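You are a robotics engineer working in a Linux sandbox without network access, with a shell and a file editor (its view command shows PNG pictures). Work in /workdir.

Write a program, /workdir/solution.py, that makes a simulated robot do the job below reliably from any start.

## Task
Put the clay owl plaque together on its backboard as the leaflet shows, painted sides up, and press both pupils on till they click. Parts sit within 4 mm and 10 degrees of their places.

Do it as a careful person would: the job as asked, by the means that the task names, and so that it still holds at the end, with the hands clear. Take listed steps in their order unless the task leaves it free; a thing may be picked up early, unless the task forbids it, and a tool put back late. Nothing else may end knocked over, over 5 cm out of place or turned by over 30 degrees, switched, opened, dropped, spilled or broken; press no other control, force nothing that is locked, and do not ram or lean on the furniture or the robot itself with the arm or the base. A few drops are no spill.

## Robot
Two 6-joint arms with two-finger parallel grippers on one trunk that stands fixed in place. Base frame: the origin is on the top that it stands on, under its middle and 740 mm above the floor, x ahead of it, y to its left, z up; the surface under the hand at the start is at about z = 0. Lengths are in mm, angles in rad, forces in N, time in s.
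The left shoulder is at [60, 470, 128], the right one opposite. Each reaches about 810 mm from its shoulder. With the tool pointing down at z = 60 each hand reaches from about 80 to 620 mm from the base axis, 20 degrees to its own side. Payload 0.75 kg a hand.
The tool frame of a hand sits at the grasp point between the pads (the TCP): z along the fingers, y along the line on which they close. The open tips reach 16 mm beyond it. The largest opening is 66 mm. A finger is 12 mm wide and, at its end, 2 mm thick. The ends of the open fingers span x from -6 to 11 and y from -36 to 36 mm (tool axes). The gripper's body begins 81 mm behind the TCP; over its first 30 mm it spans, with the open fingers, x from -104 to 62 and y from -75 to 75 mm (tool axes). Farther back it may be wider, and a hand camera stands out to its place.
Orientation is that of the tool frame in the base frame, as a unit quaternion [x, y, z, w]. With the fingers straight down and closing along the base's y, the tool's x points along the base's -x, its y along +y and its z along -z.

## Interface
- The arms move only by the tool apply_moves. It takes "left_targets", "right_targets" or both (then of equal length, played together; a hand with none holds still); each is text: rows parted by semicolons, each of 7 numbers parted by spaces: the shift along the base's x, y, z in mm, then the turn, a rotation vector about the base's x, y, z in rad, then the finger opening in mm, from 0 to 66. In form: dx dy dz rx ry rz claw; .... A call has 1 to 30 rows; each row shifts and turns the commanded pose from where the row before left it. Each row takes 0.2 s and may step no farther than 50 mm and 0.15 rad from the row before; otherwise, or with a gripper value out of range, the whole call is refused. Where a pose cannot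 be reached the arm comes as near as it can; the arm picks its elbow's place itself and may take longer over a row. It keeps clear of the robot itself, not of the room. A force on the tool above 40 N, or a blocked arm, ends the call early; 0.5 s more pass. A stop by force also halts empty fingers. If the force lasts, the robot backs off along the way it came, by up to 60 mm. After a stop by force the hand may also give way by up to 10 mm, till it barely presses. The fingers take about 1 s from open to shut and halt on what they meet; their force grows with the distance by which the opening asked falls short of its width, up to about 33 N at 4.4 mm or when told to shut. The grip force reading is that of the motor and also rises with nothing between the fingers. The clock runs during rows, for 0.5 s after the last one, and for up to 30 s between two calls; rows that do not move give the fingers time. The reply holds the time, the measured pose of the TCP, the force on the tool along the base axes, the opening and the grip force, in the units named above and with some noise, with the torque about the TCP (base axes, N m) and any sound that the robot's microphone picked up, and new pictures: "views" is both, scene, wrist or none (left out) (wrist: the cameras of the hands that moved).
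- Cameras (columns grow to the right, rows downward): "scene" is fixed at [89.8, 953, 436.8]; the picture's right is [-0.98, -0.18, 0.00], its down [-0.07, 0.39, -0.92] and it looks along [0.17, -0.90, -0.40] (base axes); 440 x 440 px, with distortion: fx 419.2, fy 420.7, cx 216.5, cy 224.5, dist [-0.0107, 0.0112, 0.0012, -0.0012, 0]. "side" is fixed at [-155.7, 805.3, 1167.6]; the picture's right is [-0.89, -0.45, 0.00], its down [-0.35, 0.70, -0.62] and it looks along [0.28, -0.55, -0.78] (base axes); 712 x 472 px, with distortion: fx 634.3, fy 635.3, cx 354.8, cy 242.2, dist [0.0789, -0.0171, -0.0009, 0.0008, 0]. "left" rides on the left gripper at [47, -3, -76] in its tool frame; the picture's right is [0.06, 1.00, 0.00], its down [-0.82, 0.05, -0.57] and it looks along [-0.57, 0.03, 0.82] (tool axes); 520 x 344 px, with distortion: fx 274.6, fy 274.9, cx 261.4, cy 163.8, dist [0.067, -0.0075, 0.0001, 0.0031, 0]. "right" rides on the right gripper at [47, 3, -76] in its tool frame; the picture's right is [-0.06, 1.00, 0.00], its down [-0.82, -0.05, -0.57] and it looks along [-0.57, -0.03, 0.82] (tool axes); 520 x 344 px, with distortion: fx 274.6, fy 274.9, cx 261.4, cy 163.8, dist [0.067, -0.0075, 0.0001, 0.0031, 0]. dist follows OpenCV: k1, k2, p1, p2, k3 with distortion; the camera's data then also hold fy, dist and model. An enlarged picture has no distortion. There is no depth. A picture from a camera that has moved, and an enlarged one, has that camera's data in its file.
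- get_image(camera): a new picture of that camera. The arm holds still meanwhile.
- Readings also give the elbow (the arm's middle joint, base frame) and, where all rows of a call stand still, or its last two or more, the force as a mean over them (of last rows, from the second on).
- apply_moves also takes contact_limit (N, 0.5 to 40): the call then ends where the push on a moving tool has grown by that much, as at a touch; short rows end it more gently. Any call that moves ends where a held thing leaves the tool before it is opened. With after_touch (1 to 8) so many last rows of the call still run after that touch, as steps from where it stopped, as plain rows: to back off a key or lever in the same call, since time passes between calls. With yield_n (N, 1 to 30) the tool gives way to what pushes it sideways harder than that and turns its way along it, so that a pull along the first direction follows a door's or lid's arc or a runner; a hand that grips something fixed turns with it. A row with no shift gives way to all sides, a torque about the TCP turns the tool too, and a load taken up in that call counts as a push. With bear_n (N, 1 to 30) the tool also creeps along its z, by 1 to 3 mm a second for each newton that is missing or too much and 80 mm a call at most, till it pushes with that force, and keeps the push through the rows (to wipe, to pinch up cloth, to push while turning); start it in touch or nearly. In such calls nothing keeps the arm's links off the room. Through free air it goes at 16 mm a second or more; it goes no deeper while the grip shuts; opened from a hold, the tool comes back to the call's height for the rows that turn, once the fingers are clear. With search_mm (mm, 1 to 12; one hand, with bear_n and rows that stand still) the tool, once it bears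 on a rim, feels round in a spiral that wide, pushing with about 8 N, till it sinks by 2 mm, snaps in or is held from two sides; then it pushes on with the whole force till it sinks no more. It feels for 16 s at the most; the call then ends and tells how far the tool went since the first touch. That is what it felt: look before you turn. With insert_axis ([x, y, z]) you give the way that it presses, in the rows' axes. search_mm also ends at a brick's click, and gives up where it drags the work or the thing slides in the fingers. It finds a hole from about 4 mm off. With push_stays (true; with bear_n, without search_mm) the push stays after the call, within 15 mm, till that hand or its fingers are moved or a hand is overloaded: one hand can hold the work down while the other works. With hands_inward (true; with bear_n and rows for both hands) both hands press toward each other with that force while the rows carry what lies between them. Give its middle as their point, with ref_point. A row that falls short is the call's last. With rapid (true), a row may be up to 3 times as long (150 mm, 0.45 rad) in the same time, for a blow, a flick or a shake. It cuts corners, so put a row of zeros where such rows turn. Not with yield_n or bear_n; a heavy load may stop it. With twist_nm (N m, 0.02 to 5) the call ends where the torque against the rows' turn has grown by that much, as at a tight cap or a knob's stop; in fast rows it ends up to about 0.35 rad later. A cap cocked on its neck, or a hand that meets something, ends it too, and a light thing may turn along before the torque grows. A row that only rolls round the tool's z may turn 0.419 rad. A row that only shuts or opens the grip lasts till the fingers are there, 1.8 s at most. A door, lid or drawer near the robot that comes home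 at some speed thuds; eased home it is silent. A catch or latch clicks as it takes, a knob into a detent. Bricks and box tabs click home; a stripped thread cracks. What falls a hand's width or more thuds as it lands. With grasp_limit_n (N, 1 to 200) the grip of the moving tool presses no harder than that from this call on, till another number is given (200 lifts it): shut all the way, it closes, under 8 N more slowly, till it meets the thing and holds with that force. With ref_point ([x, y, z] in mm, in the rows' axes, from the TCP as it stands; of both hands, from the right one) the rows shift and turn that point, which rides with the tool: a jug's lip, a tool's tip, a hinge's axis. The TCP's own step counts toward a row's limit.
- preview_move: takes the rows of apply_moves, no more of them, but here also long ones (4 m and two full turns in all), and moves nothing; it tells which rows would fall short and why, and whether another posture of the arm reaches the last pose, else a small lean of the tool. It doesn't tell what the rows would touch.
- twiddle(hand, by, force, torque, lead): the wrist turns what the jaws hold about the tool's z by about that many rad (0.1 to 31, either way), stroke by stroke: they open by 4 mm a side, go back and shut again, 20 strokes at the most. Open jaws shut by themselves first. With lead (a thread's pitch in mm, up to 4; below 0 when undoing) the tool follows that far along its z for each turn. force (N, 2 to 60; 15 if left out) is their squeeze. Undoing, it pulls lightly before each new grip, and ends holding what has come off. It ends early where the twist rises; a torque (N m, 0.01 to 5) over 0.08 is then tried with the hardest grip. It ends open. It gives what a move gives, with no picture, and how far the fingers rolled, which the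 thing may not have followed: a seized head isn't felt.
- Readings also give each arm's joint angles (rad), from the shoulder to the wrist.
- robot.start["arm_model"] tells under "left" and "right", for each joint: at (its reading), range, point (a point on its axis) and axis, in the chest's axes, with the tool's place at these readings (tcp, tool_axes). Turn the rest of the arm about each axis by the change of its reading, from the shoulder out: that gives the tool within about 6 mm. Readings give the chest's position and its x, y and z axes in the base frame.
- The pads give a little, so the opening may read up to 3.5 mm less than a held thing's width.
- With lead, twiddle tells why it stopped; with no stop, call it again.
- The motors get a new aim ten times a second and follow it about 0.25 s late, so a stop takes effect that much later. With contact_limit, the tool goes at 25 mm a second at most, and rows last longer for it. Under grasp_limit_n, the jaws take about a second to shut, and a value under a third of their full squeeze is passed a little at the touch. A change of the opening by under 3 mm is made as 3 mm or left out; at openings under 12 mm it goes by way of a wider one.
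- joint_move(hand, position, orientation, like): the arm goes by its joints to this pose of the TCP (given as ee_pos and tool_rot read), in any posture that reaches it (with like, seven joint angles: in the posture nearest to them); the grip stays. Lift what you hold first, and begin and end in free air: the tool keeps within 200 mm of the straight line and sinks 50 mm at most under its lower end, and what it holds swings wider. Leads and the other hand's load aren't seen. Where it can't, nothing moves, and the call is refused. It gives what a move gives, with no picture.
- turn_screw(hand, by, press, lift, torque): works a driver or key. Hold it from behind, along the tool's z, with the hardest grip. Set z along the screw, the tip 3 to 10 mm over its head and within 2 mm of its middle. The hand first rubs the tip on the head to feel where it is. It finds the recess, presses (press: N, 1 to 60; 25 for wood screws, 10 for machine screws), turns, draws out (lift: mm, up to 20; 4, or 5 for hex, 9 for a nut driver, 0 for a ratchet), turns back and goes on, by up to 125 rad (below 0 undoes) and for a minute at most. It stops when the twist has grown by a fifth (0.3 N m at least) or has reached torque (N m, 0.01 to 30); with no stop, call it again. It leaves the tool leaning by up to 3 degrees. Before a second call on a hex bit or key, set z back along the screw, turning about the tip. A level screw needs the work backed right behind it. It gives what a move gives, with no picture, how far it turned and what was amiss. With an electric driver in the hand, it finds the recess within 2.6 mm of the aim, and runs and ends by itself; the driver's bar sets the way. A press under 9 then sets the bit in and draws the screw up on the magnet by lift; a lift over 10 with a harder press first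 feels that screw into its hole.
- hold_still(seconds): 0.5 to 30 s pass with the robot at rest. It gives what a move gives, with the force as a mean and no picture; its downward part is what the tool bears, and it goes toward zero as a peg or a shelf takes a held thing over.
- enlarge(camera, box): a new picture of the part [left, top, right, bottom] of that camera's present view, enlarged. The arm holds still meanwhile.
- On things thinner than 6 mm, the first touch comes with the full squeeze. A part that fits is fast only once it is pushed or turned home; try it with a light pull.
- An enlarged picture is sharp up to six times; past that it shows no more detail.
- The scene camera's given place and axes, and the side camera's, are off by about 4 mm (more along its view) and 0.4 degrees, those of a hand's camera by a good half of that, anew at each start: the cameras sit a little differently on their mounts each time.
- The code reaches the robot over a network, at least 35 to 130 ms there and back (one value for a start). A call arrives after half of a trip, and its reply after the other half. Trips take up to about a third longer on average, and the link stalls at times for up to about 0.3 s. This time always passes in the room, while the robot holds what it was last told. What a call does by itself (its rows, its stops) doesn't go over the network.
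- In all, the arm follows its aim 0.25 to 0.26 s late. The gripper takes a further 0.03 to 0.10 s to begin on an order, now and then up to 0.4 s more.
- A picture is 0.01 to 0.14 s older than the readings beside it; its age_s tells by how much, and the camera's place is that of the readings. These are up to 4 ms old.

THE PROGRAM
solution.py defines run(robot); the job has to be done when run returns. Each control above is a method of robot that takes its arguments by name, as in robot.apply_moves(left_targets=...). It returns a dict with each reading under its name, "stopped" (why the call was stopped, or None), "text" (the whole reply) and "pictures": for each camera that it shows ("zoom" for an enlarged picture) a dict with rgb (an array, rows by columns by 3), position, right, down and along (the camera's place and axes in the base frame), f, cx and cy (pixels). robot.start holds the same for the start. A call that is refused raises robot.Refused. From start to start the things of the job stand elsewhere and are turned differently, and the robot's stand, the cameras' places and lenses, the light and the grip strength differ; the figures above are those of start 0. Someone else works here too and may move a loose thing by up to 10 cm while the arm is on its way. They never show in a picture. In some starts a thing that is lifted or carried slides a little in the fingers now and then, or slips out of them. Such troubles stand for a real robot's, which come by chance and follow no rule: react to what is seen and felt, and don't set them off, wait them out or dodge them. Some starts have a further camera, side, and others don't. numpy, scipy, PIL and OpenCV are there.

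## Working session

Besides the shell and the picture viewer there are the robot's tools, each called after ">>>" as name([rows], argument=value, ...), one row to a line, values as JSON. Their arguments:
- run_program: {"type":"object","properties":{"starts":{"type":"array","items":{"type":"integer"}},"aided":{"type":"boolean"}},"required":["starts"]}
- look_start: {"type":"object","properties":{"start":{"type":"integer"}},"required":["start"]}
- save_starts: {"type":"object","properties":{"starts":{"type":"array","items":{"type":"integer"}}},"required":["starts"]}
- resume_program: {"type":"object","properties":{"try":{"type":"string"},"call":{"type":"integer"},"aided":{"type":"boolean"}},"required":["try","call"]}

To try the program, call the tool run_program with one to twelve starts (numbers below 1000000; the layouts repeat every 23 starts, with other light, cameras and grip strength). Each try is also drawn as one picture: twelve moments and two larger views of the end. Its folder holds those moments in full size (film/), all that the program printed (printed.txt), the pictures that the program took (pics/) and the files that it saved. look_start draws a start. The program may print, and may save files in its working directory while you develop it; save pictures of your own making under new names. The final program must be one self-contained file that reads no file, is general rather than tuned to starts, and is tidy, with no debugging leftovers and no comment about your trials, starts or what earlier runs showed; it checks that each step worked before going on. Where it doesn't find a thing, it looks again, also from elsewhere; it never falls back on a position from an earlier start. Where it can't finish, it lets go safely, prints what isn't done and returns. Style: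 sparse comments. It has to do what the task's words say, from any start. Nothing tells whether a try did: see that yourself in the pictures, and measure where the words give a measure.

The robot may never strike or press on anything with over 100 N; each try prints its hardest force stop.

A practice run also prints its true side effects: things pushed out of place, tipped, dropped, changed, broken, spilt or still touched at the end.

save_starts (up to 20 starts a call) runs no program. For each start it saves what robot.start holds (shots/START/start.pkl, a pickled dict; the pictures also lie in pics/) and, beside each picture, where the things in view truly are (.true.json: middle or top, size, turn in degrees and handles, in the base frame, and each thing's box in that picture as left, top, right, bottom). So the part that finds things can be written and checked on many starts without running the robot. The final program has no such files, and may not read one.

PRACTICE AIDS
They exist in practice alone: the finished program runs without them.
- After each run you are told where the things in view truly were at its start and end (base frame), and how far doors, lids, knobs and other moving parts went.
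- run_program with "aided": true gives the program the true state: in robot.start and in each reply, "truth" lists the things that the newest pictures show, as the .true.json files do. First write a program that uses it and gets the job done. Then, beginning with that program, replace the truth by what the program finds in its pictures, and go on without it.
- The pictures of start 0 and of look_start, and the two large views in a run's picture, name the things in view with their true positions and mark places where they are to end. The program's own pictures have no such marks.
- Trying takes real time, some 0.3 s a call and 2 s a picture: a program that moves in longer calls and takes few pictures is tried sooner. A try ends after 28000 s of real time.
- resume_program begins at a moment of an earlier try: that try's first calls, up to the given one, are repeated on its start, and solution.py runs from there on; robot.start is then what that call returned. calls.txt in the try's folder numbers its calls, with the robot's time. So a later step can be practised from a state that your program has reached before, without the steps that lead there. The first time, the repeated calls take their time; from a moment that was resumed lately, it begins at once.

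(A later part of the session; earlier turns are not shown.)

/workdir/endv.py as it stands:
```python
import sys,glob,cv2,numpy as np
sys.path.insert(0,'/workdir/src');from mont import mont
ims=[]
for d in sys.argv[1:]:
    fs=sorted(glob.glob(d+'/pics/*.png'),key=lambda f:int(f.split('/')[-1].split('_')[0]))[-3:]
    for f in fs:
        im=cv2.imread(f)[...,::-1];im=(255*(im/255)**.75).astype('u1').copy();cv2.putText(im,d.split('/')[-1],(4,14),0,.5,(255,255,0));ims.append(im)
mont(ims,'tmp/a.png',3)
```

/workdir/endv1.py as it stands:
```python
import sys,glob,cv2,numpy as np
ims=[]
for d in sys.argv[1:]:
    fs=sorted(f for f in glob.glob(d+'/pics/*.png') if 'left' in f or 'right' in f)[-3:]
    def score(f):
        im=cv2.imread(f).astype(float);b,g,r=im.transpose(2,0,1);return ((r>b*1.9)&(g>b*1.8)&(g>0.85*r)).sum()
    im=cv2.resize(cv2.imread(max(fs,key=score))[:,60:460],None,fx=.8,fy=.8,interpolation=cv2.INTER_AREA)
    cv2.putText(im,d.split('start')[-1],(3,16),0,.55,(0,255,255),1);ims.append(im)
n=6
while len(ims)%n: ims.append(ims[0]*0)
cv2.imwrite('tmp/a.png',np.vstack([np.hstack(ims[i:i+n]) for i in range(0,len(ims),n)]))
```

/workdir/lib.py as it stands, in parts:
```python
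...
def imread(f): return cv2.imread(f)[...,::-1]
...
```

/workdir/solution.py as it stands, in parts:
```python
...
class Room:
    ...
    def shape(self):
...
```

>>> run_program(starts=[127,128,129,130,131,132,133,134,135,136,137,138])

```text
start 127: the program ran to its end; ended at 1213 s after 723 calls; force stops 0; side effects: none; picture: runs/050_start127/film.png
truly, at the start (base frame, mm): plaque backboard middle [335.0, -60.0, 26.0], turned -90.0 degrees; long breast piece middle [262.0, 149.0, 5.0], turned -102.0 degrees; medium breast piece middle [394.0, 89.0, 5.0], turned -95.0 degrees; short breast piece middle [380.0, -263.0, 5.0], turned -92.0 degrees; long left wing middle [238.0, 404.0, 5.0], turned -85.0 degrees; medium left wing middle [168.0, 293.0, 5.0], turned -73.0 degrees; short left wing middle [498.0, 102.0, 5.0], turned -83.0 degrees; long right wing middle [559.0, -413.0, 5.0], turned -15.0 degrees; medium right wing middle [476.0, -443.0, 5.0], turned -4.0 degrees; short right wing middle [298.0, -230.0, 5.0], turned -80.0 degrees; owl head middle [470.0, 219.0, 5.0], turned 101.0 degrees; owl face middle [477.0, -235.0, 10.0], turned -77.0 degrees; owl beak middle [174.0, -340.0, 7.0], turned 118.0 degrees; eye ring middle [216.0, -467.0, 5.0], turned -79.0 degrees; eye ring middle [121.0, -116.0, 5.0], turned -16.0 degrees; clay branch middle [376.0, 248.0, 10.0], turned -90.0 degrees
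truly, at the end (base frame, mm): plaque backboard middle [335.0, -61.0, 26.0], turned -91.0 degrees; long breast piece middle [315.0, -63.0, 19.0], turned -88.0 degrees; medium breast piece middle [334.0, -61.0, 29.0], turned -91.0 degrees; short breast piece middle [353.0, -61.0, 39.0], turned -91.0 degrees; long left wing middle [325.0, -7.0, 19.0], turned -94.0 degrees; medium left wing middle [340.0, -8.0, 29.0], turned -94.0 degrees; short left wing middle [354.0, -9.0, 39.0], turned -91.0 degrees; long right wing middle [324.0, -115.0, 19.0], turned -87.0 degrees; medium right wing middle [340.0, -114.0, 29.0], turned -87.0 degrees; short right wing middle [353.0, -113.0, 39.0], turned -90.0 degrees; owl head middle [420.0, -62.0, 19.0], turned -90.0 degrees; owl face middle [409.0, -62.0, 34.0], turned -91.0 degrees; owl beak middle [394.0, -62.0, 41.0], turned -90.0 degrees; eye ring middle [414.0, -38.0, 39.0], turned -164.0 degrees; eye ring middle [413.0, -86.0, 39.0], turned -107.0 degrees; clay branch middle [241.0, -60.0, 24.0], turned -90.0 degrees
The owl is put together and both pupils have clicked.

start 128: the program ran to its end; ended at 1293 s after 742 calls; force stops 0; side effects: none; picture: runs/050_start128/film.png
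truly, at the start (base frame, mm): plaque backboard middle [342.0, 38.0, 26.0], turned -89.0 degrees; long breast piece middle [269.0, 190.0, 5.0], turned -87.0 degrees; medium breast piece middle [478.0, 265.0, 5.0], turned -64.0 degrees; short breast piece middle [471.0, -124.0, 5.0], turned -171.0 degrees; long left wing middle [192.0, 302.0, 5.0], turned -36.0 degrees; medium left wing middle [300.0, 283.0, 5.0], turned -41.0 degrees; short left wing middle [132.0, 110.0, 5.0], turned 14.0 degrees; long right wing middle [269.0, -105.0, 5.0], turned -98.0 degrees; medium right wing middle [85.0, -214.0, 5.0], turned 135.0 degrees; short right wing middle [247.0, -175.0, 5.0], turned -84.0 degrees; owl head middle [513.0, 411.0, 5.0], turned 114.0 degrees; owl face middle [520.0, -241.0, 10.0], turned -66.0 degrees; owl beak middle [545.0, -393.0, 7.0], turned -30.0 degrees; eye ring middle [232.0, -372.0, 5.0], turned 173.0 degrees; eye ring middle [425.0, -276.0, 5.0], turned -175.0 degrees; clay branch middle [261.0, 543.0, 10.0], turned -16.0 degrees
truly, at the end (base frame, mm): plaque backboard middle [342.0, 38.0, 26.0], turned -89.0 degrees; long breast piece middle [322.0, 36.0, 19.0], turned -87.0 degrees; medium breast piece middle [341.0, 38.0, 29.0], turned -89.0 degrees; short breast piece middle [360.0, 38.0, 39.0], turned -89.0 degrees; long left wing middle [330.0, 92.0, 19.0], turned -92.0 degrees; medium left wing middle [346.0, 91.0, 29.0], turned -91.0 degrees; short left wing middle [359.0, 91.0, 39.0], turned -89.0 degrees; long right wing middle [333.0, -16.0, 19.0], turned -85.0 degrees; medium right wing middle [348.0, -14.0, 29.0], turned -88.0 degrees; short right wing middle [362.0, -14.0, 39.0], turned -88.0 degrees; owl head middle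 [427.0, 40.0, 19.0], turned -88.0 degrees; owl face middle [417.0, 40.0, 34.0], turned -89.0 degrees; owl beak middle [402.0, 39.0, 41.0], turned -89.0 degrees; eye ring middle [420.0, 64.0, 39.0], turned 102.0 degrees; eye ring middle [421.0, 17.0, 39.0], turned 74.0 degrees; clay branch middle [248.0, 36.0, 24.0], turned -89.0 degrees
The owl is put together and both pupils have clicked.

start 129: the program ran to its end; ended at 1238 s after 719 calls; force stops 1, the hardest at 40 N; side effects: none; picture: runs/050_start129/film.png
truly, at the start (base frame, mm): plaque backboard middle [335.0, -10.0, 26.0], turned -90.0 degrees; long breast piece middle [287.0, 140.0, 5.0], turned -83.0 degrees; medium breast piece middle [454.0, 147.0, 5.0], turned 103.0 degrees; short breast piece middle [302.0, -177.0, 5.0], turned -86.0 degrees; long left wing middle [76.0, 237.0, 5.0], turned 4.0 degrees; medium left wing middle [85.0, 4.0, 5.0], turned 5.0 degrees; short left wing middle [484.0, 348.0, 5.0], turned -174.0 degrees; long right wing middle [266.0, -274.0, 5.0], turned -85.0 degrees; medium right wing middle [267.0, -365.0, 5.0], turned -175.0 degrees; short right wing middle [437.0, -339.0, 5.0], turned 107.0 degrees; owl head middle [536.0, 255.0, 5.0], turned -13.0 degrees; owl face middle [507.0, -220.0, 10.0], turned -102.0 degrees; owl beak middle [367.0, -426.0, 7.0], turned 54.0 degrees; eye ring middle [158.0, -349.0, 5.0], turned 40.0 degrees; eye ring middle [60.0, -176.0, 5.0], turned -83.0 degrees; clay branch middle [379.0, 312.0, 10.0], turned -62.0 degrees
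truly, at the end (base frame, mm): plaque backboard middle [335.0, -10.0, 26.0], turned -90.0 degrees; long breast piece middle [315.0, -11.0, 19.0], turned -89.0 degrees; medium breast piece middle [335.0, -11.0, 29.0], turned -90.0 degrees; short breast piece middle [354.0, -11.0, 39.0], turned -90.0 degrees; long left wing middle [325.0, 44.0, 19.0], turned -93.0 degrees; medium left wing middle [340.0, 43.0, 29.0], turned -92.0 degrees; short left wing middle [354.0, 43.0, 39.0], turned -92.0 degrees; long right wing middle [325.0, -64.0, 19.0], turned -86.0 degrees; medium right wing middle [340.0, -62.0, 29.0], turned -88.0 degrees; short right wing middle [354.0, -62.0, 39.0], turned -90.0 degrees; owl head middle [420.0, -9.0, 19.0], turned -90.0 degrees; owl face middle [410.0, -10.0, 34.0], turned -89.0 degrees; owl beak middle [395.0, -10.0, 41.0], turned -89.0 degrees; eye ring middle [414.0, 15.0, 39.0], turned -140.0 degrees; eye ring middle [413.0, -34.0, 39.0], turned -177.0 degrees; clay branch middle [241.0, -10.0, 24.0], turned -90.0 degrees
The owl is put together and both pupils have clicked.

start 130: the program ran to its end; ended at 1235 s after 716 calls; force stops 0; side effects: none; picture: runs/050_start130/film.png
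truly, at the start (base frame, mm): plaque backboard middle [335.0, -10.0, 26.0], turned -90.0 degrees; long breast piece middle [111.0, 138.0, 5.0], turned -123.0 degrees; medium breast piece middle [326.0, 152.0, 5.0], turned 96.0 degrees; short breast piece middle [154.0, -355.0, 5.0], turned 60.0 degrees; long left wing middle [335.0, 419.0, 5.0], turned 1.0 degrees; medium left wing middle [120.0, 303.0, 5.0], turned -81.0 degrees; short left wing middle [252.0, 286.0, 5.0], turned 94.0 degrees; long right wing middle [156.0, -230.0, 5.0], turned -103.0 degrees; medium right wing middle [460.0, -187.0, 5.0], turned 105.0 degrees; short right wing middle [271.0, -238.0, 5.0], turned 91.0 degrees; owl head middle [549.0, 278.0, 5.0], turned 146.0 degrees; owl face middle [339.0, -459.0, 10.0], turned 132.0 degrees; owl beak middle [276.0, -355.0, 7.0], turned 65.0 degrees; eye ring middle [398.0, -263.0, 5.0], turned -146.0 degrees; eye ring middle [117.0, -44.0, 5.0], turned 118.0 degrees; clay branch middle [424.0, 307.0, 10.0], turned -88.0 degrees
truly, at the end (base frame, mm): plaque backboard middle [335.0, -10.0, 26.0], turned -90.0 degrees; long breast piece middle [315.0, -8.0, 19.0], turned -92.0 degrees; medium breast piece middle [335.0, -11.0, 29.0], turned -90.0 degrees; short breast piece middle [354.0, -10.0, 39.0], turned -92.0 degrees; long left wing middle [326.0, 44.0, 19.0], turned -94.0 degrees; medium left wing middle [340.0, 43.0, 29.0], turned -90.0 degrees; short left wing middle [354.0, 42.0, 39.0], turned -91.0 degrees; long right wing middle [326.0, -63.0, 19.0], turned -88.0 degrees; medium right wing middle [340.0, -62.0, 29.0], turned -90.0 degrees; short right wing middle [355.0, -62.0, 39.0], turned -90.0 degrees; owl head middle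 [420.0, -10.0, 19.0], turned -90.0 degrees; owl face middle [411.0, -10.0, 34.0], turned -90.0 degrees; owl beak middle [396.0, -10.0, 41.0], turned -90.0 degrees; eye ring middle [414.0, -34.0, 39.0], turned 118.0 degrees; eye ring middle [414.0, 14.0, 39.0], turned -140.0 degrees; clay branch middle [242.0, -10.0, 24.0], turned -90.0 degrees
The owl is put together and both pupils have clicked.

start 131: the program ran to its end; ended at 1323 s after 782 calls; force stops 0; side effects: none; picture: runs/050_start131/film.png
truly, at the start (base frame, mm): plaque backboard middle [365.0, -62.0, 26.0], turned 89.0 degrees; long breast piece middle [279.0, 106.0, 5.0], turned -99.0 degrees; medium breast piece middle [556.0, 256.0, 5.0], turned 142.0 degrees; short breast piece middle [369.0, -476.0, 5.0], turned -76.0 degrees; long left wing middle [205.0, 265.0, 5.0], turned -107.0 degrees; medium left wing middle [87.0, 132.0, 5.0], turned 44.0 degrees; short left wing middle [193.0, 392.0, 5.0], turned 0.0 degrees; long right wing middle [133.0, 16.0, 5.0], turned -1.0 degrees; medium right wing middle [366.0, -266.0, 5.0], turned -138.0 degrees; short right wing middle [484.0, -416.0, 5.0], turned -94.0 degrees; owl head middle [409.0, 166.0, 5.0], turned -98.0 degrees; owl face middle [235.0, -260.0, 10.0], turned -25.0 degrees; owl beak middle [184.0, -43.0, 7.0], turned -153.0 degrees; eye ring middle [184.0, -156.0, 5.0], turned 42.0 degrees; eye ring middle [530.0, -492.0, 5.0], turned 89.0 degrees; clay branch middle [400.0, 396.0, 10.0], turned 28.0 degrees
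truly, at the end (base frame, mm): plaque backboard middle [364.0, -61.0, 26.0], turned 89.0 degrees; long breast piece middle [384.0, -62.0, 19.0], turned 89.0 degrees; medium breast piece middle [365.0, -63.0, 29.0], turned 86.0 degrees; short breast piece middle [346.0, -61.0, 39.0], turned 89.0 degrees; long left wing middle [374.0, -114.0, 19.0], turned 88.0 degrees; medium left wing middle [359.0, -114.0, 29.0], turned 89.0 degrees; short left wing middle [344.0, -113.0, 39.0], turned 88.0 degrees; long right wing middle [375.0, -8.0, 19.0], turned 93.0 degrees; medium right wing middle [360.0, -9.0, 29.0], turned 90.0 degrees; short right wing middle [346.0, -9.0, 39.0], turned 91.0 degrees; owl head middle [279.0, -60.0, 19.0], turned 89.0 degrees; owl face middle [289.0, -61.0, 34.0], turned 89.0 degrees; owl beak middle [304.0, -61.0, 41.0], turned 89.0 degrees; eye ring middle [286.0, -36.0, 39.0], turned 133.0 degrees; eye ring middle [285.0, -84.0, 39.0], turned 177.0 degrees; clay branch middle [458.0, -63.0, 24.0], turned 89.0 degrees
The owl is put together and both pupils have clicked.

start 132: the program ran to its end; ended at 1251 s after 728 calls; force stops 2, the hardest at 53 N; side effects: none; picture: runs/050_start132/film.png
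truly, at the start (base frame, mm): plaque backboard middle [348.0, -67.0, 26.0], turned -91.0 degrees; long breast piece middle [249.0, 126.0, 5.0], turned -89.0 degrees; medium breast piece middle [377.0, 103.0, 5.0], turned -94.0 degrees; short breast piece middle [577.0, -421.0, 5.0], turned -86.0 degrees; long left wing middle [248.0, 424.0, 5.0], turned 16.0 degrees; medium left wing middle [215.0, 298.0, 5.0], turned 7.0 degrees; short left wing middle [104.0, 18.0, 5.0], turned 26.0 degrees; long right wing middle [365.0, -447.0, 5.0], turned 22.0 degrees; medium right wing middle [137.0, -187.0, 5.0], turned 142.0 degrees; short right wing middle [136.0, -96.0, 5.0], turned -179.0 degrees; owl head middle [491.0, 242.0, 5.0], turned 79.0 degrees; owl face middle [355.0, -326.0, 10.0], turned 175.0 degrees; owl beak middle [154.0, -380.0, 7.0], turned 82.0 degrees; eye ring middle [230.0, -294.0, 5.0], turned -161.0 degrees; eye ring middle [48.0, -237.0, 5.0], turned -156.0 degrees; clay branch middle [357.0, 311.0, 10.0], turned -107.0 degrees
truly, at the end (base frame, mm): plaque backboard middle [349.0, -67.0, 26.0], turned -91.0 degrees; long breast piece middle [329.0, -68.0, 19.0], turned -88.0 degrees; medium breast piece middle [349.0, -67.0, 29.0], turned -90.0 degrees; short breast piece middle [367.0, -66.0, 39.0], turned -91.0 degrees; long left wing middle [340.0, -12.0, 19.0], turned -94.0 degrees; medium left wing middle [355.0, -14.0, 29.0], turned -94.0 degrees; short left wing middle [369.0, -15.0, 39.0], turned -93.0 degrees; long right wing middle [339.0, -119.0, 19.0], turned -90.0 degrees; medium right wing middle [354.0, -120.0, 29.0], turned -87.0 degrees; short right wing middle [367.0, -119.0, 39.0], turned -90.0 degrees; owl head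 middle [435.0, -67.0, 19.0], turned -91.0 degrees; owl face middle [424.0, -67.0, 34.0], turned -90.0 degrees; owl beak middle [409.0, -67.0, 41.0], turned -90.0 degrees; eye ring middle [427.0, -91.0, 39.0], turned 164.0 degrees; eye ring middle [428.0, -44.0, 39.0], turned -112.0 degrees; clay branch middle [255.0, -65.0, 24.0], turned -91.0 degrees
The owl is put together and both pupils have clicked.

start 133: the program ran to its end; ended at 1146 s after 689 calls; force stops 0; side effects: none; picture: runs/050_start133/film.png
truly, at the start (base frame, mm): plaque backboard middle [309.0, 44.0, 26.0], turned -84.0 degrees; long breast piece middle [228.0, 197.0, 5.0], turned -90.0 degrees; medium breast piece middle [92.0, 89.0, 5.0], turned 28.0 degrees; short breast piece middle [123.0, -159.0, 5.0], turned -75.0 degrees; long left wing middle [240.0, 517.0, 5.0], turned 58.0 degrees; medium left wing middle [172.0, 364.0, 5.0], turned 152.0 degrees; short left wing middle [365.0, 228.0, 5.0], turned -110.0 degrees; long right wing middle [236.0, -150.0, 5.0], turned -151.0 degrees; medium right wing middle [47.0, -283.0, 5.0], turned -158.0 degrees; short right wing middle [346.0, -448.0, 5.0], turned -24.0 degrees; owl head middle [484.0, 372.0, 5.0], turned 87.0 degrees; owl face middle [362.0, -144.0, 10.0], turned 76.0 degrees; owl beak middle [449.0, -278.0, 7.0], turned 72.0 degrees; eye ring middle [274.0, -305.0, 5.0], turned 107.0 degrees; eye ring middle [148.0, -293.0, 5.0], turned -169.0 degrees; clay branch middle [384.0, 368.0, 10.0], turned -103.0 degrees
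truly, at the end (base frame, mm): plaque backboard middle [308.0, 44.0, 26.0], turned -84.0 degrees; long breast piece middle [289.0, 41.0, 19.0], turned -84.0 degrees; medium breast piece middle [308.0, 44.0, 29.0], turned -84.0 degrees; short breast piece middle [327.0, 46.0, 39.0], turned -84.0 degrees; long left wing middle [293.0, 97.0, 19.0], turned -88.0 degrees; medium left wing middle [308.0, 95.0, 29.0], turned -80.0 degrees; short left wing middle [322.0, 98.0, 39.0], turned -87.0 degrees; long right wing middle [305.0, -11.0, 19.0], turned -80.0 degrees; medium right wing middle [319.0, -8.0, 29.0], turned -83.0 degrees; short right wing middle [333.0, -6.0, 39.0], turned -84.0 degrees; owl head middle [392.0, 53.0, 19.0], turned -84.0 degrees; owl face middle [383.0, 51.0, 34.0], turned -84.0 degrees; owl beak middle [368.0, 50.0, 41.0], turned -83.0 degrees; eye ring middle [390.0, 28.0, 39.0], turned 6.0 degrees; eye ring middle [384.0, 75.0, 39.0], turned 75.0 degrees; clay branch middle [215.0, 34.0, 24.0], turned -84.0 degrees
The owl is put together and both pupils have clicked.

start 134: the program ran to its end; ended at 1234 s after 738 calls; force stops 0; side effects: none; picture: runs/050_start134/film.png
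truly, at the start (base frame, mm): plaque backboard middle [335.0, 40.0, 26.0], turned -90.0 degrees; long breast piece middle [230.0, 219.0, 5.0], turned -59.0 degrees; medium breast piece middle [462.0, 207.0, 5.0], turned 84.0 degrees; short breast piece middle [338.0, -118.0, 5.0], turned 140.0 degrees; long left wing middle [162.0, 350.0, 5.0], turned 133.0 degrees; medium left wing middle [247.0, 532.0, 5.0], turned -138.0 degrees; short left wing middle [338.0, 219.0, 5.0], turned -173.0 degrees; long right wing middle [227.0, -157.0, 5.0], turned 146.0 degrees; medium right wing middle [560.0, -279.0, 5.0], turned -41.0 degrees; short right wing middle [347.0, -335.0, 5.0], turned -10.0 degrees; owl head middle [491.0, 362.0, 5.0], turned -126.0 degrees; owl face middle [472.0, -109.0, 10.0], turned 177.0 degrees; owl beak middle [365.0, -218.0, 7.0], turned -133.0 degrees; eye ring middle [382.0, -440.0, 5.0], turned 29.0 degrees; eye ring middle [120.0, -120.0, 5.0], turned 47.0 degrees; clay branch middle [355.0, 380.0, 10.0], turned -81.0 degrees
truly, at the end (base frame, mm): plaque backboard middle [335.0, 40.0, 26.0], turned -90.0 degrees; long breast piece middle [316.0, 39.0, 19.0], turned -88.0 degrees; medium breast piece middle [336.0, 39.0, 29.0], turned -89.0 degrees; short breast piece middle [353.0, 39.0, 39.0], turned -90.0 degrees; long left wing middle [325.0, 94.0, 19.0], turned -94.0 degrees; medium left wing middle [340.0, 93.0, 29.0], turned -93.0 degrees; short left wing middle [355.0, 91.0, 39.0], turned -90.0 degrees; long right wing middle [326.0, -13.0, 19.0], turned -88.0 degrees; medium right wing middle [341.0, -13.0, 29.0], turned -88.0 degrees; short right wing middle [354.0, -13.0, 39.0], turned -89.0 degrees; owl head middle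 [421.0, 40.0, 19.0], turned -90.0 degrees; owl face middle [411.0, 39.0, 34.0], turned -90.0 degrees; owl beak middle [396.0, 39.0, 41.0], turned -89.0 degrees; eye ring middle [414.0, 63.0, 39.0], turned -166.0 degrees; eye ring middle [414.0, 16.0, 39.0], turned 74.0 degrees; clay branch middle [241.0, 39.0, 24.0], turned -90.0 degrees
The owl is put together and both pupils have clicked.

start 135: the program ran to its end; ended at 1177 s after 691 calls; force stops 0; side effects: none; picture: runs/050_start135/film.png
truly, at the start (base frame, mm): plaque backboard middle [311.0, 36.0, 26.0], turned -89.0 degrees; long breast piece middle [297.0, 193.0, 5.0], turned -79.0 degrees; medium breast piece middle [459.0, 235.0, 5.0], turned -84.0 degrees; short breast piece middle [418.0, -142.0, 5.0], turned 94.0 degrees; long left wing middle [271.0, 522.0, 5.0], turned 69.0 degrees; medium left wing middle [278.0, 321.0, 5.0], turned 140.0 degrees; short left wing middle [45.0, 91.0, 5.0], turned 164.0 degrees; long right wing middle [304.0, -131.0, 5.0], turned -87.0 degrees; medium right wing middle [573.0, -417.0, 5.0], turned 81.0 degrees; short right wing middle [299.0, -292.0, 5.0], turned -161.0 degrees; owl head middle [511.0, 390.0, 5.0], turned 135.0 degrees; owl face middle [551.0, -276.0, 10.0], turned 9.0 degrees; owl beak middle [474.0, -175.0, 7.0], turned 158.0 degrees; eye ring middle [159.0, -106.0, 5.0], turned 11.0 degrees; eye ring middle [409.0, -262.0, 5.0], turned 15.0 degrees; clay branch middle [365.0, 352.0, 10.0], turned -94.0 degrees
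truly, at the end (base frame, mm): plaque backboard middle [311.0, 37.0, 26.0], turned -89.0 degrees; long breast piece middle [292.0, 36.0, 19.0], turned -88.0 degrees; medium breast piece middle [311.0, 36.0, 29.0], turned -88.0 degrees; short breast piece middle [330.0, 38.0, 39.0], turned -89.0 degrees; long left wing middle [300.0, 91.0, 19.0], turned -92.0 degrees; medium left wing middle [316.0, 90.0, 29.0], turned -92.0 degrees; short left wing middle [329.0, 89.0, 39.0], turned -88.0 degrees; long right wing middle [303.0, -16.0, 19.0], turned -89.0 degrees; medium right wing middle [318.0, -16.0, 29.0], turned -85.0 degrees; short right wing middle [332.0, -14.0, 39.0], turned -88.0 degrees; owl head middle [397.0, 38.0, 19.0], turned -88.0 degrees; owl face middle [387.0, 38.0, 34.0], turned -88.0 degrees; owl beak middle [372.0, 37.0, 41.0], turned -88.0 degrees; eye ring middle [391.0, 15.0, 39.0], turned 45.0 degrees; eye ring middle [390.0, 63.0, 39.0], turned -86.0 degrees; clay branch middle [217.0, 34.0, 24.0], turned -89.0 degrees
The owl is put together and both pupils have clicked.

start 136: the program ran to its end; ended at 1152 s after 682 calls; force stops 0; side effects: none; picture: runs/050_start136/film.png
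truly, at the start (base frame, mm): plaque backboard middle [333.0, 50.0, 26.0], turned -88.0 degrees; long breast piece middle [255.0, 202.0, 5.0], turned -87.0 degrees; medium breast piece middle [446.0, 198.0, 5.0], turned -87.0 degrees; short breast piece middle [258.0, -397.0, 5.0], turned 127.0 degrees; long left wing middle [265.0, 485.0, 5.0], turned 107.0 degrees; medium left wing middle [203.0, 396.0, 5.0], turned 57.0 degrees; short left wing middle [285.0, 294.0, 5.0], turned 3.0 degrees; long right wing middle [285.0, -167.0, 5.0], turned -81.0 degrees; medium right wing middle [401.0, -134.0, 5.0], turned -45.0 degrees; short right wing middle [607.0, -284.0, 5.0], turned -142.0 degrees; owl head middle [553.0, 341.0, 5.0], turned 24.0 degrees; owl face middle [406.0, -303.0, 10.0], turned -5.0 degrees; owl beak middle [326.0, -110.0, 7.0], turned -97.0 degrees; eye ring middle [184.0, -200.0, 5.0], turned 71.0 degrees; eye ring middle [249.0, -286.0, 5.0], turned -4.0 degrees; clay branch middle [372.0, 349.0, 10.0], turned -94.0 degrees
truly, at the end (base frame, mm): plaque backboard middle [333.0, 51.0, 26.0], turned -88.0 degrees; long breast piece middle [314.0, 50.0, 19.0], turned -87.0 degrees; medium breast piece middle [333.0, 51.0, 29.0], turned -87.0 degrees; short breast piece middle [351.0, 51.0, 39.0], turned -88.0 degrees; long left wing middle [321.0, 105.0, 19.0], turned -91.0 degrees; medium left wing middle [336.0, 104.0, 29.0], turned -91.0 degrees; short left wing middle [349.0, 104.0, 39.0], turned -89.0 degrees; long right wing middle [326.0, -3.0, 19.0], turned -84.0 degrees; medium right wing middle [341.0, -1.0, 29.0], turned -86.0 degrees; short right wing middle [355.0, 0.0, 39.0], turned -88.0 degrees; owl head middle [418.0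, 54.0, 19.0], turned -88.0 degrees; owl face middle [408.0, 54.0, 34.0], turned -88.0 degrees; owl beak middle [393.0, 53.0, 41.0], turned -88.0 degrees; eye ring middle [413.0, 31.0, 39.0], turned -39.0 degrees; eye ring middle [411.0, 78.0, 39.0], turned -108.0 degrees; clay branch middle [240.0, 47.0, 24.0], turned -88.0 degrees
The owl is put together and both pupils have clicked.

start 137: the program ran to its end; ended at 1283 s after 722 calls; force stops 0; side effects: none; picture: runs/050_start137/film.png
truly, at the start (base frame, mm): plaque backboard middle [335.0, 40.0, 26.0], turned -90.0 degrees; long breast piece middle [371.0, 199.0, 5.0], turned 97.0 degrees; medium breast piece middle [494.0, 225.0, 5.0], turned -173.0 degrees; short breast piece middle [316.0, -435.0, 5.0], turned -11.0 degrees; long left wing middle [303.0, 547.0, 5.0], turned 31.0 degrees; medium left wing middle [267.0, 360.0, 5.0], turned 100.0 degrees; short left wing middle [151.0, 305.0, 5.0], turned -111.0 degrees; long right wing middle [128.0, -49.0, 5.0], turned -77.0 degrees; medium right wing middle [166.0, -353.0, 5.0], turned 7.0 degrees; short right wing middle [506.0, -360.0, 5.0], turned 47.0 degrees; owl head middle [523.0, 373.0, 5.0], turned -127.0 degrees; owl face middle [370.0, -171.0, 10.0], turned -89.0 degrees; owl beak middle [61.0, -208.0, 7.0], turned 97.0 degrees; eye ring middle [323.0, -262.0, 5.0], turned 28.0 degrees; eye ring middle [503.0, -108.0, 5.0], turned -91.0 degrees; clay branch middle [349.0, 344.0, 10.0], turned -89.0 degrees
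truly, at the end (base frame, mm): plaque backboard middle [335.0, 40.0, 26.0], turned -90.0 degrees; long breast piece middle [315.0, 40.0, 19.0], turned -89.0 degrees; medium breast piece middle [334.0, 40.0, 29.0], turned -90.0 degrees; short breast piece middle [353.0, 40.0, 39.0], turned -90.0 degrees; long left wing middle [325.0, 94.0, 19.0], turned -94.0 degrees; medium left wing middle [340.0, 93.0, 29.0], turned -90.0 degrees; short left wing middle [354.0, 92.0, 39.0], turned -91.0 degrees; long right wing middle [326.0, -12.0, 19.0], turned -90.0 degrees; medium right wing middle [341.0, -12.0, 29.0], turned -89.0 degrees; short right wing middle [354.0, -11.0, 39.0], turned -90.0 degrees; owl head middle [420.0, 40.0, 19.0], turned -90.0 degrees; owl face middle [410.0, 40.0, 34.0], turned -90.0 degrees; owl beak middle [396.0, 40.0, 41.0], turned -90.0 degrees; eye ring middle [414.0, 64.0, 39.0], turned -47.0 degrees; eye ring middle [414.0, 16.0, 39.0], turned -31.0 degrees; clay branch middle [241.0, 40.0, 24.0], turned -90.0 degrees
The owl is put together and both pupils have clicked.

start 138: the program ran to its end; ended at 1277 s after 761 calls; force stops 0; side effects: none; picture: runs/050_start138/film.png
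truly, at the start (base frame, mm): plaque backboard middle [372.0, 52.0, 26.0], turned -90.0 degrees; long breast piece middle [262.0, 199.0, 5.0], turned -94.0 degrees; medium breast piece middle [458.0, 232.0, 5.0], turned -99.0 degrees; short breast piece middle [455.0, -121.0, 5.0], turned 162.0 degrees; long left wing middle [220.0, 446.0, 5.0], turned -95.0 degrees; medium left wing middle [224.0, 303.0, 5.0], turned -42.0 degrees; short left wing middle [55.0, 83.0, 5.0], turned -17.0 degrees; long right wing middle [283.0, -122.0, 5.0], turned -80.0 degrees; medium right wing middle [269.0, -306.0, 5.0], turned -125.0 degrees; short right wing middle [176.0, -344.0, 5.0], turned 36.0 degrees; owl head middle [486.0, 348.0, 5.0], turned -7.0 degrees; owl face middle [519.0, -248.0, 10.0], turned 86.0 degrees; owl beak middle [134.0, -59.0, 7.0], turned -81.0 degrees; eye ring middle [233.0, -229.0, 5.0], turned 101.0 degrees; eye ring middle [136.0, 18.0, 5.0], turned -76.0 degrees; clay branch middle [362.0, 364.0, 10.0], turned -89.0 degrees
truly, at the end (base frame, mm): plaque backboard middle [372.0, 52.0, 26.0], turned -90.0 degrees; long breast piece middle [353.0, 50.0, 19.0], turned -87.0 degrees; medium breast piece middle [372.0, 52.0, 29.0], turned -90.0 degrees; short breast piece middle [390.0, 53.0, 39.0], turned -90.0 degrees; long left wing middle [362.0, 106.0, 19.0], turned -93.0 degrees; medium left wing middle [377.0, 105.0, 29.0], turned -93.0 degrees; short left wing middle [392.0, 105.0, 39.0], turned -89.0 degrees; long right wing middle [363.0, -1.0, 19.0], turned -87.0 degrees; medium right wing middle [377.0, 0.0, 29.0], turned -88.0 degrees; short right wing middle [392.0, 1.0, 39.0], turned -90.0 degrees; owl head middle [457.0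, 53.0, 19.0], turned -90.0 degrees; owl face middle [448.0, 53.0, 34.0], turned -90.0 degrees; owl beak middle [433.0, 53.0, 41.0], turned -89.0 degrees; eye ring middle [451.0, 77.0, 39.0], turned 6.0 degrees; eye ring middle [451.0, 29.0, 39.0], turned -135.0 degrees; clay branch middle [278.0, 53.0, 24.0], turned -90.0 degrees
The owl is put together and both pupils have clicked.
```

```bash
cd /workdir && md5sum solution.py old/final_050.py && for r in runs/050_start*; do echo "$r calls=$(wc -l < $r/calls.txt) extra: $(grep joint_move $r/calls.txt | awk '$1>3{printf "%s ",$1}')"; done; python3 endv.py runs/049_start125 && cp tmp/a.png tmp/b.png && python3 endv1.py runs/050_start* && python3 - <<'E'
import cv2,numpy as np
a,b=cv2.imread('/workdir/tmp/a.png'),cv2.imread('/workdir/tmp/b.png')
b=np.pad(b,((0,0),(0,a.shape[1]-b.shape[1]),(0,0)))
cv2.imwrite('/workdir/tmp/a.png',np.vstack([a,b]))
E
cat seq.py; cat sheet.py; ls runs/050_start127
```

```text
4d4549d3f831a11b42d31f70920482b2  solution.py
4d4549d3f831a11b42d31f70920482b2  old/final_050.py
runs/050_start127 calls=723 extra: 427 
runs/050_start128 calls=742 extra: 
runs/050_start129 calls=719 extra: 224 711 
runs/050_start130 calls=716 extra: 
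runs/050_start131 calls=782 extra: 465 
runs/050_start132 calls=728 extra: 518 704 720 
runs/050_start133 calls=689 extra: 209 
runs/050_start134 calls=738 extra: 48 
runs/050_start135 calls=691 extra: 
runs/050_start136 calls=682 extra: 
runs/050_start137 calls=722 extra: 
runs/050_start138 calls=761 extra: 
# seq.py run... : one letter per picture from the camera's place (table/board, high/low) to spot extra takes
import sys,glob,json,numpy as np
for d in sys.argv[1:]:
    fs=[f for f in sorted(glob.glob(d+'/pics/*.json'),key=lambda f:int(f.split('/')[-1].split('_')[0])) if not f.split('/')[-1].startswith('000')]
    P=[]
    for f in fs:
        j=json.load(open(f));p,a,dn=(np.array(j[k]) for k in('position','along','down'))
        # tool axes from camera axes
        z=0.82*a-0.57*dn; x=-0.57*a-0.82*dn
        P.append(p-47*x+76*z)
    P=np.array(P);end=P[-3:].mean(0)
    segs=[];cur=[0]
    for i in range(1,len(P)):
        if np.linalg.norm(P[i,:2]-P[i-1,:2])>75 or fs[i].split('_')[-1]!=fs[i-1].split('_')[-1]: segs.append(cur);cur=[i]
        else: cur.append(i)
    segs.append(cur)
    print(d,' '.join((('T' if P[s,2].min()<55 and P[s[-1],2]<60 else 'm' if P[s,2].min()<95 else '.')+(str(len(s)) if P[s,2].min()<95 else '')+('@'+fs[s[0]].split('/')[-1].split('_')[0] if len(s) not in(3,4) and P[s,2].min()<95 else '')) for s in segs))
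# sheet.py RUN:from:to ... : small pictures of a span of calls, each span from a new row
import sys,glob,cv2,numpy as np
W,H,C=195,129,9;rows=[]
for a in sys.argv[1:]:
    d,n0,n1=a.split(':');ims=[]
    for f in sorted(glob.glob(f'runs/{d}/pics/*.png'),key=lambda f:int(f.split('/')[-1].split('_')[0])):
        n=int(f.split('/')[-1].split('_')[0])
        if int(n0)<=n<=int(n1):
            im=cv2.resize((255*(cv2.imread(f)/255)**.75).astype('u1'),(W,H),interpolation=cv2.INTER_AREA)
            cv2.putText(im,f'{d[9:]}:{n}',(3,12),0,.42,(0,255,255));ims.append(im)
    ims+=[np.zeros((H,W,3),'u1')]*(-len(ims)%C)
    rows+=[np.hstack(ims[i:i+C]) for i in range(0,len(ims),C)]
cv2.imwrite('tmp/a.png',np.vstack(rows))
calls.txt
film
film.png
pics
printed.txt
solution.py
```

View /workdir/tmp/a.png

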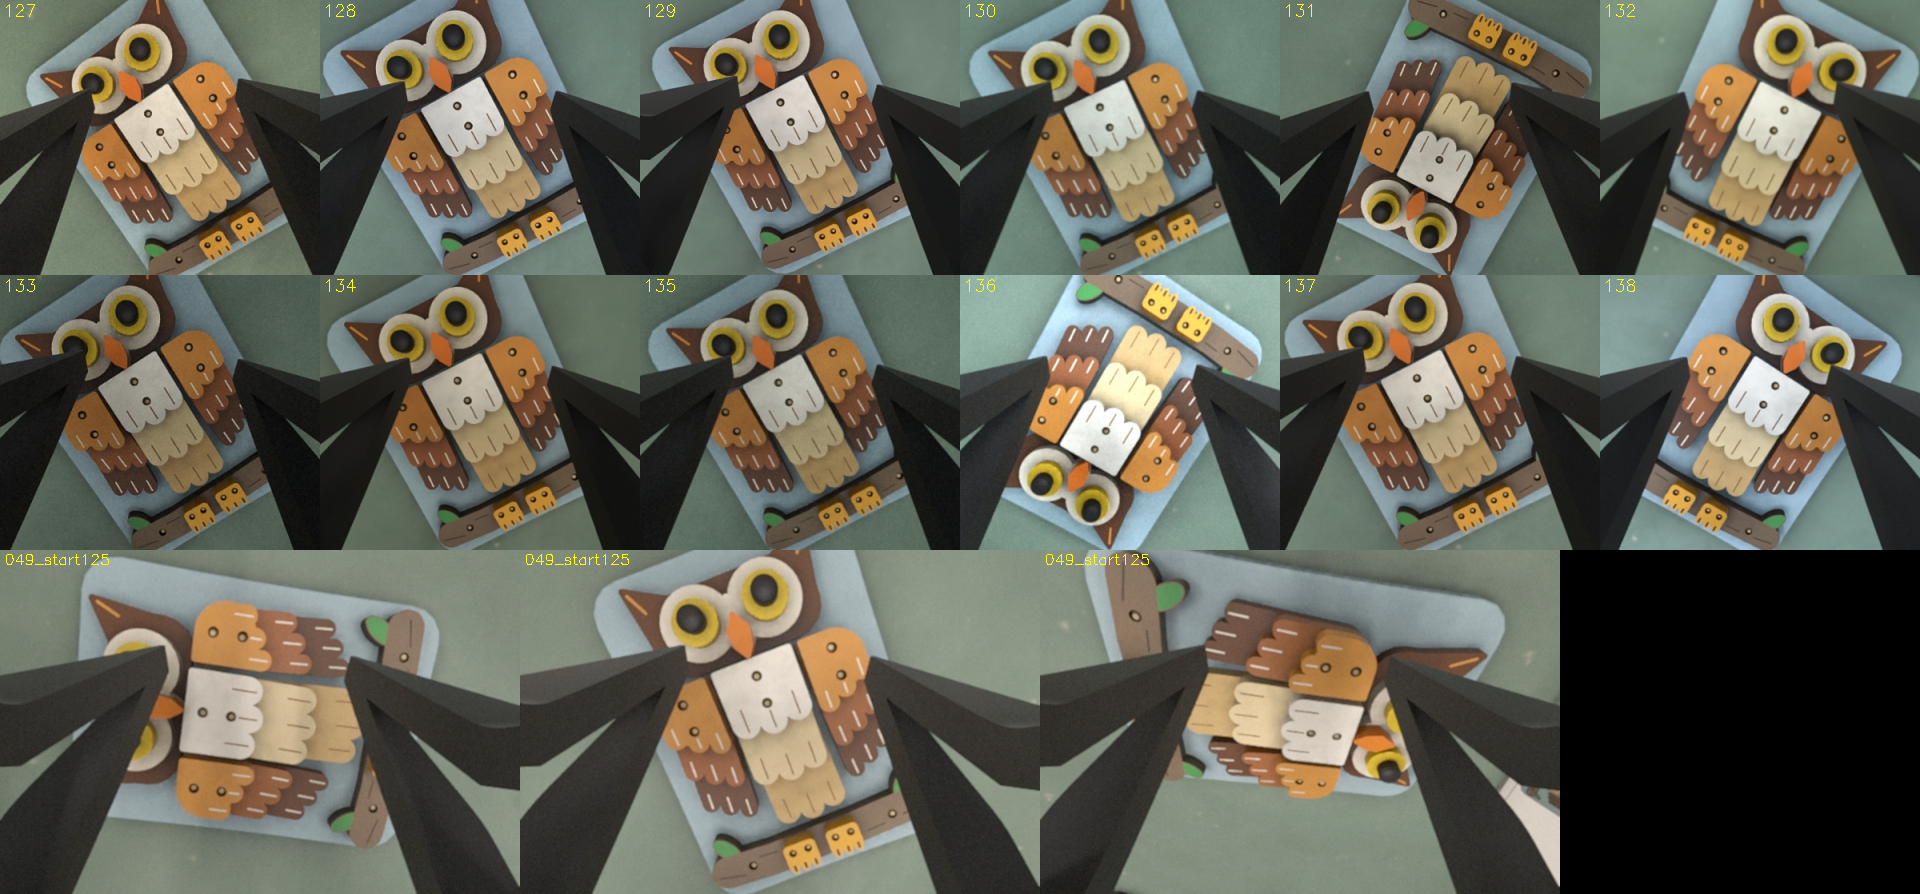

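```bash
cd /workdir && python3 sheet.py 050_start127:408:436 050_start129:205:232 050_start131:446:473 050_start132:499:526 050_start133:190:217 050_start134:29:56 050_start129:692:714 050_start132:684:722
```

```text
(no output)
```

View /workdir/tmp/a.png

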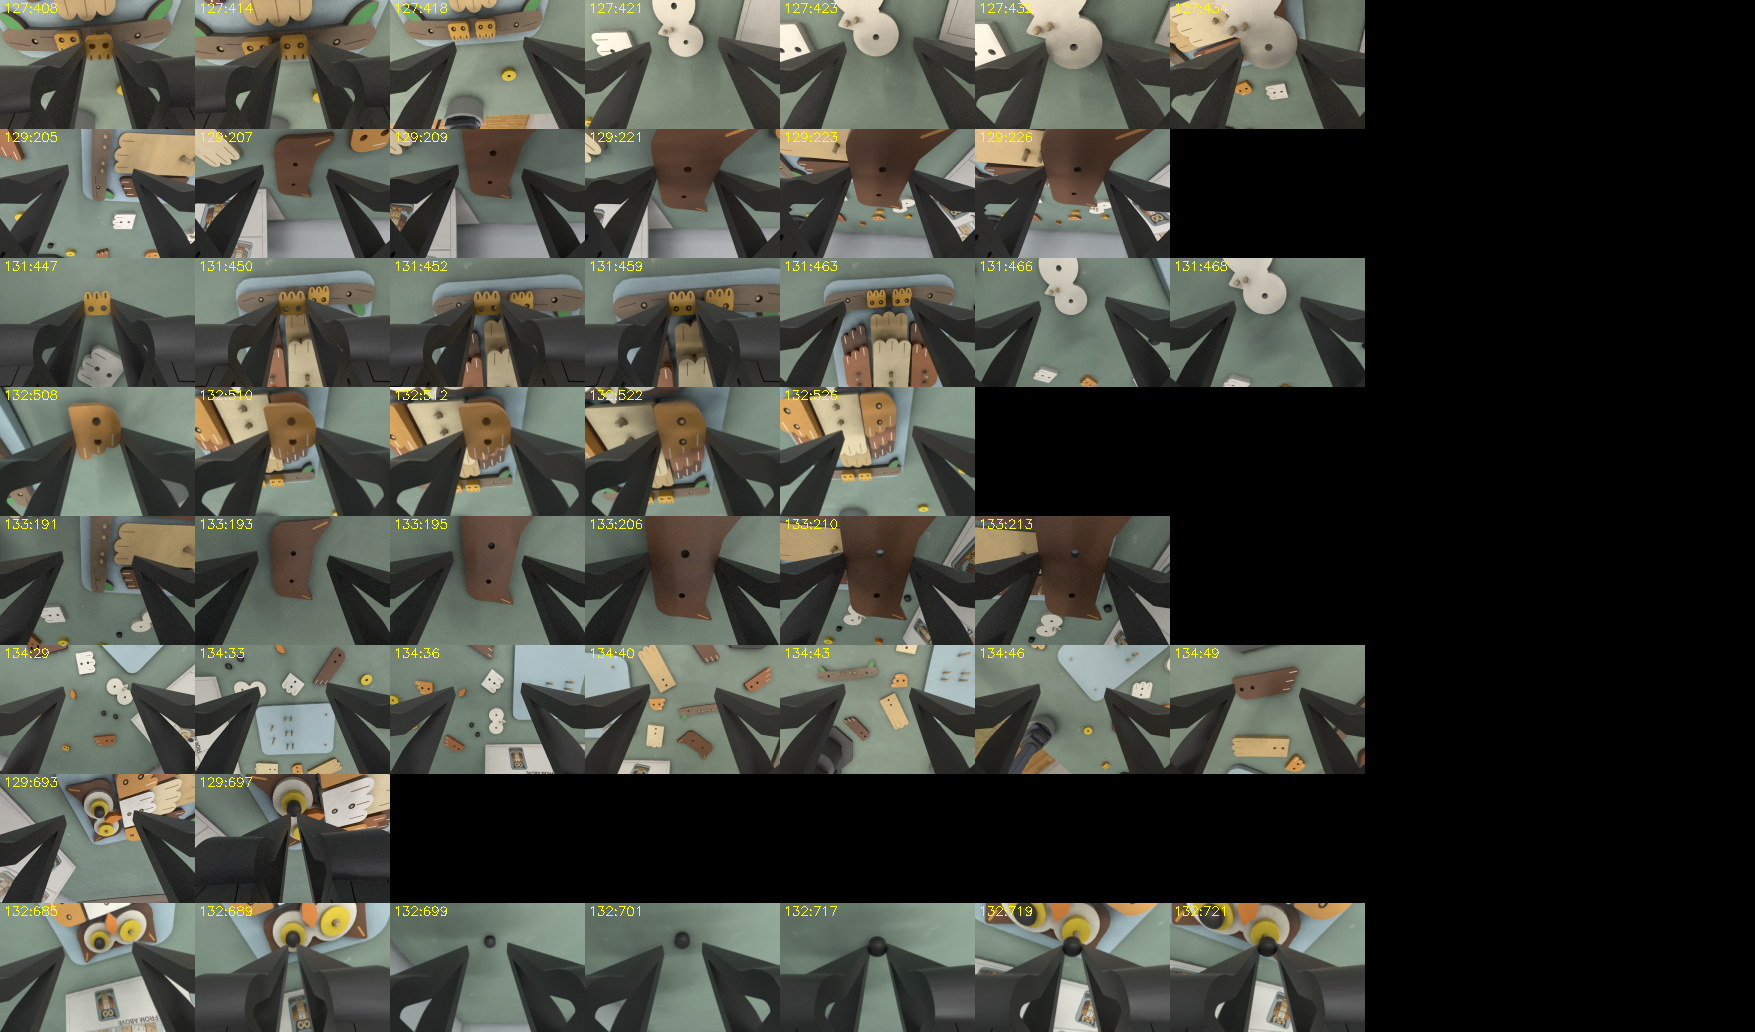

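```bash
cd /workdir && for s in 127 129 131 132 133 134; do echo $s $(wc -l < runs/050_start$s/calls.txt) $(ls runs/050_start$s/pics | sort -n | tail -1); done; python3 sheet.py 050_start127:438:470 050_start129:228:262 050_start131:478:510 050_start132:528:565 050_start133:215:245 050_start134:49:75 050_start129:715:770 050_start132:722:775
```

```text
127 723 779_right.png
129 719 777_left.png
131 782 842_right.png
132 728 784_right.png
133 689 744_left.png
134 738 795_left.png
```

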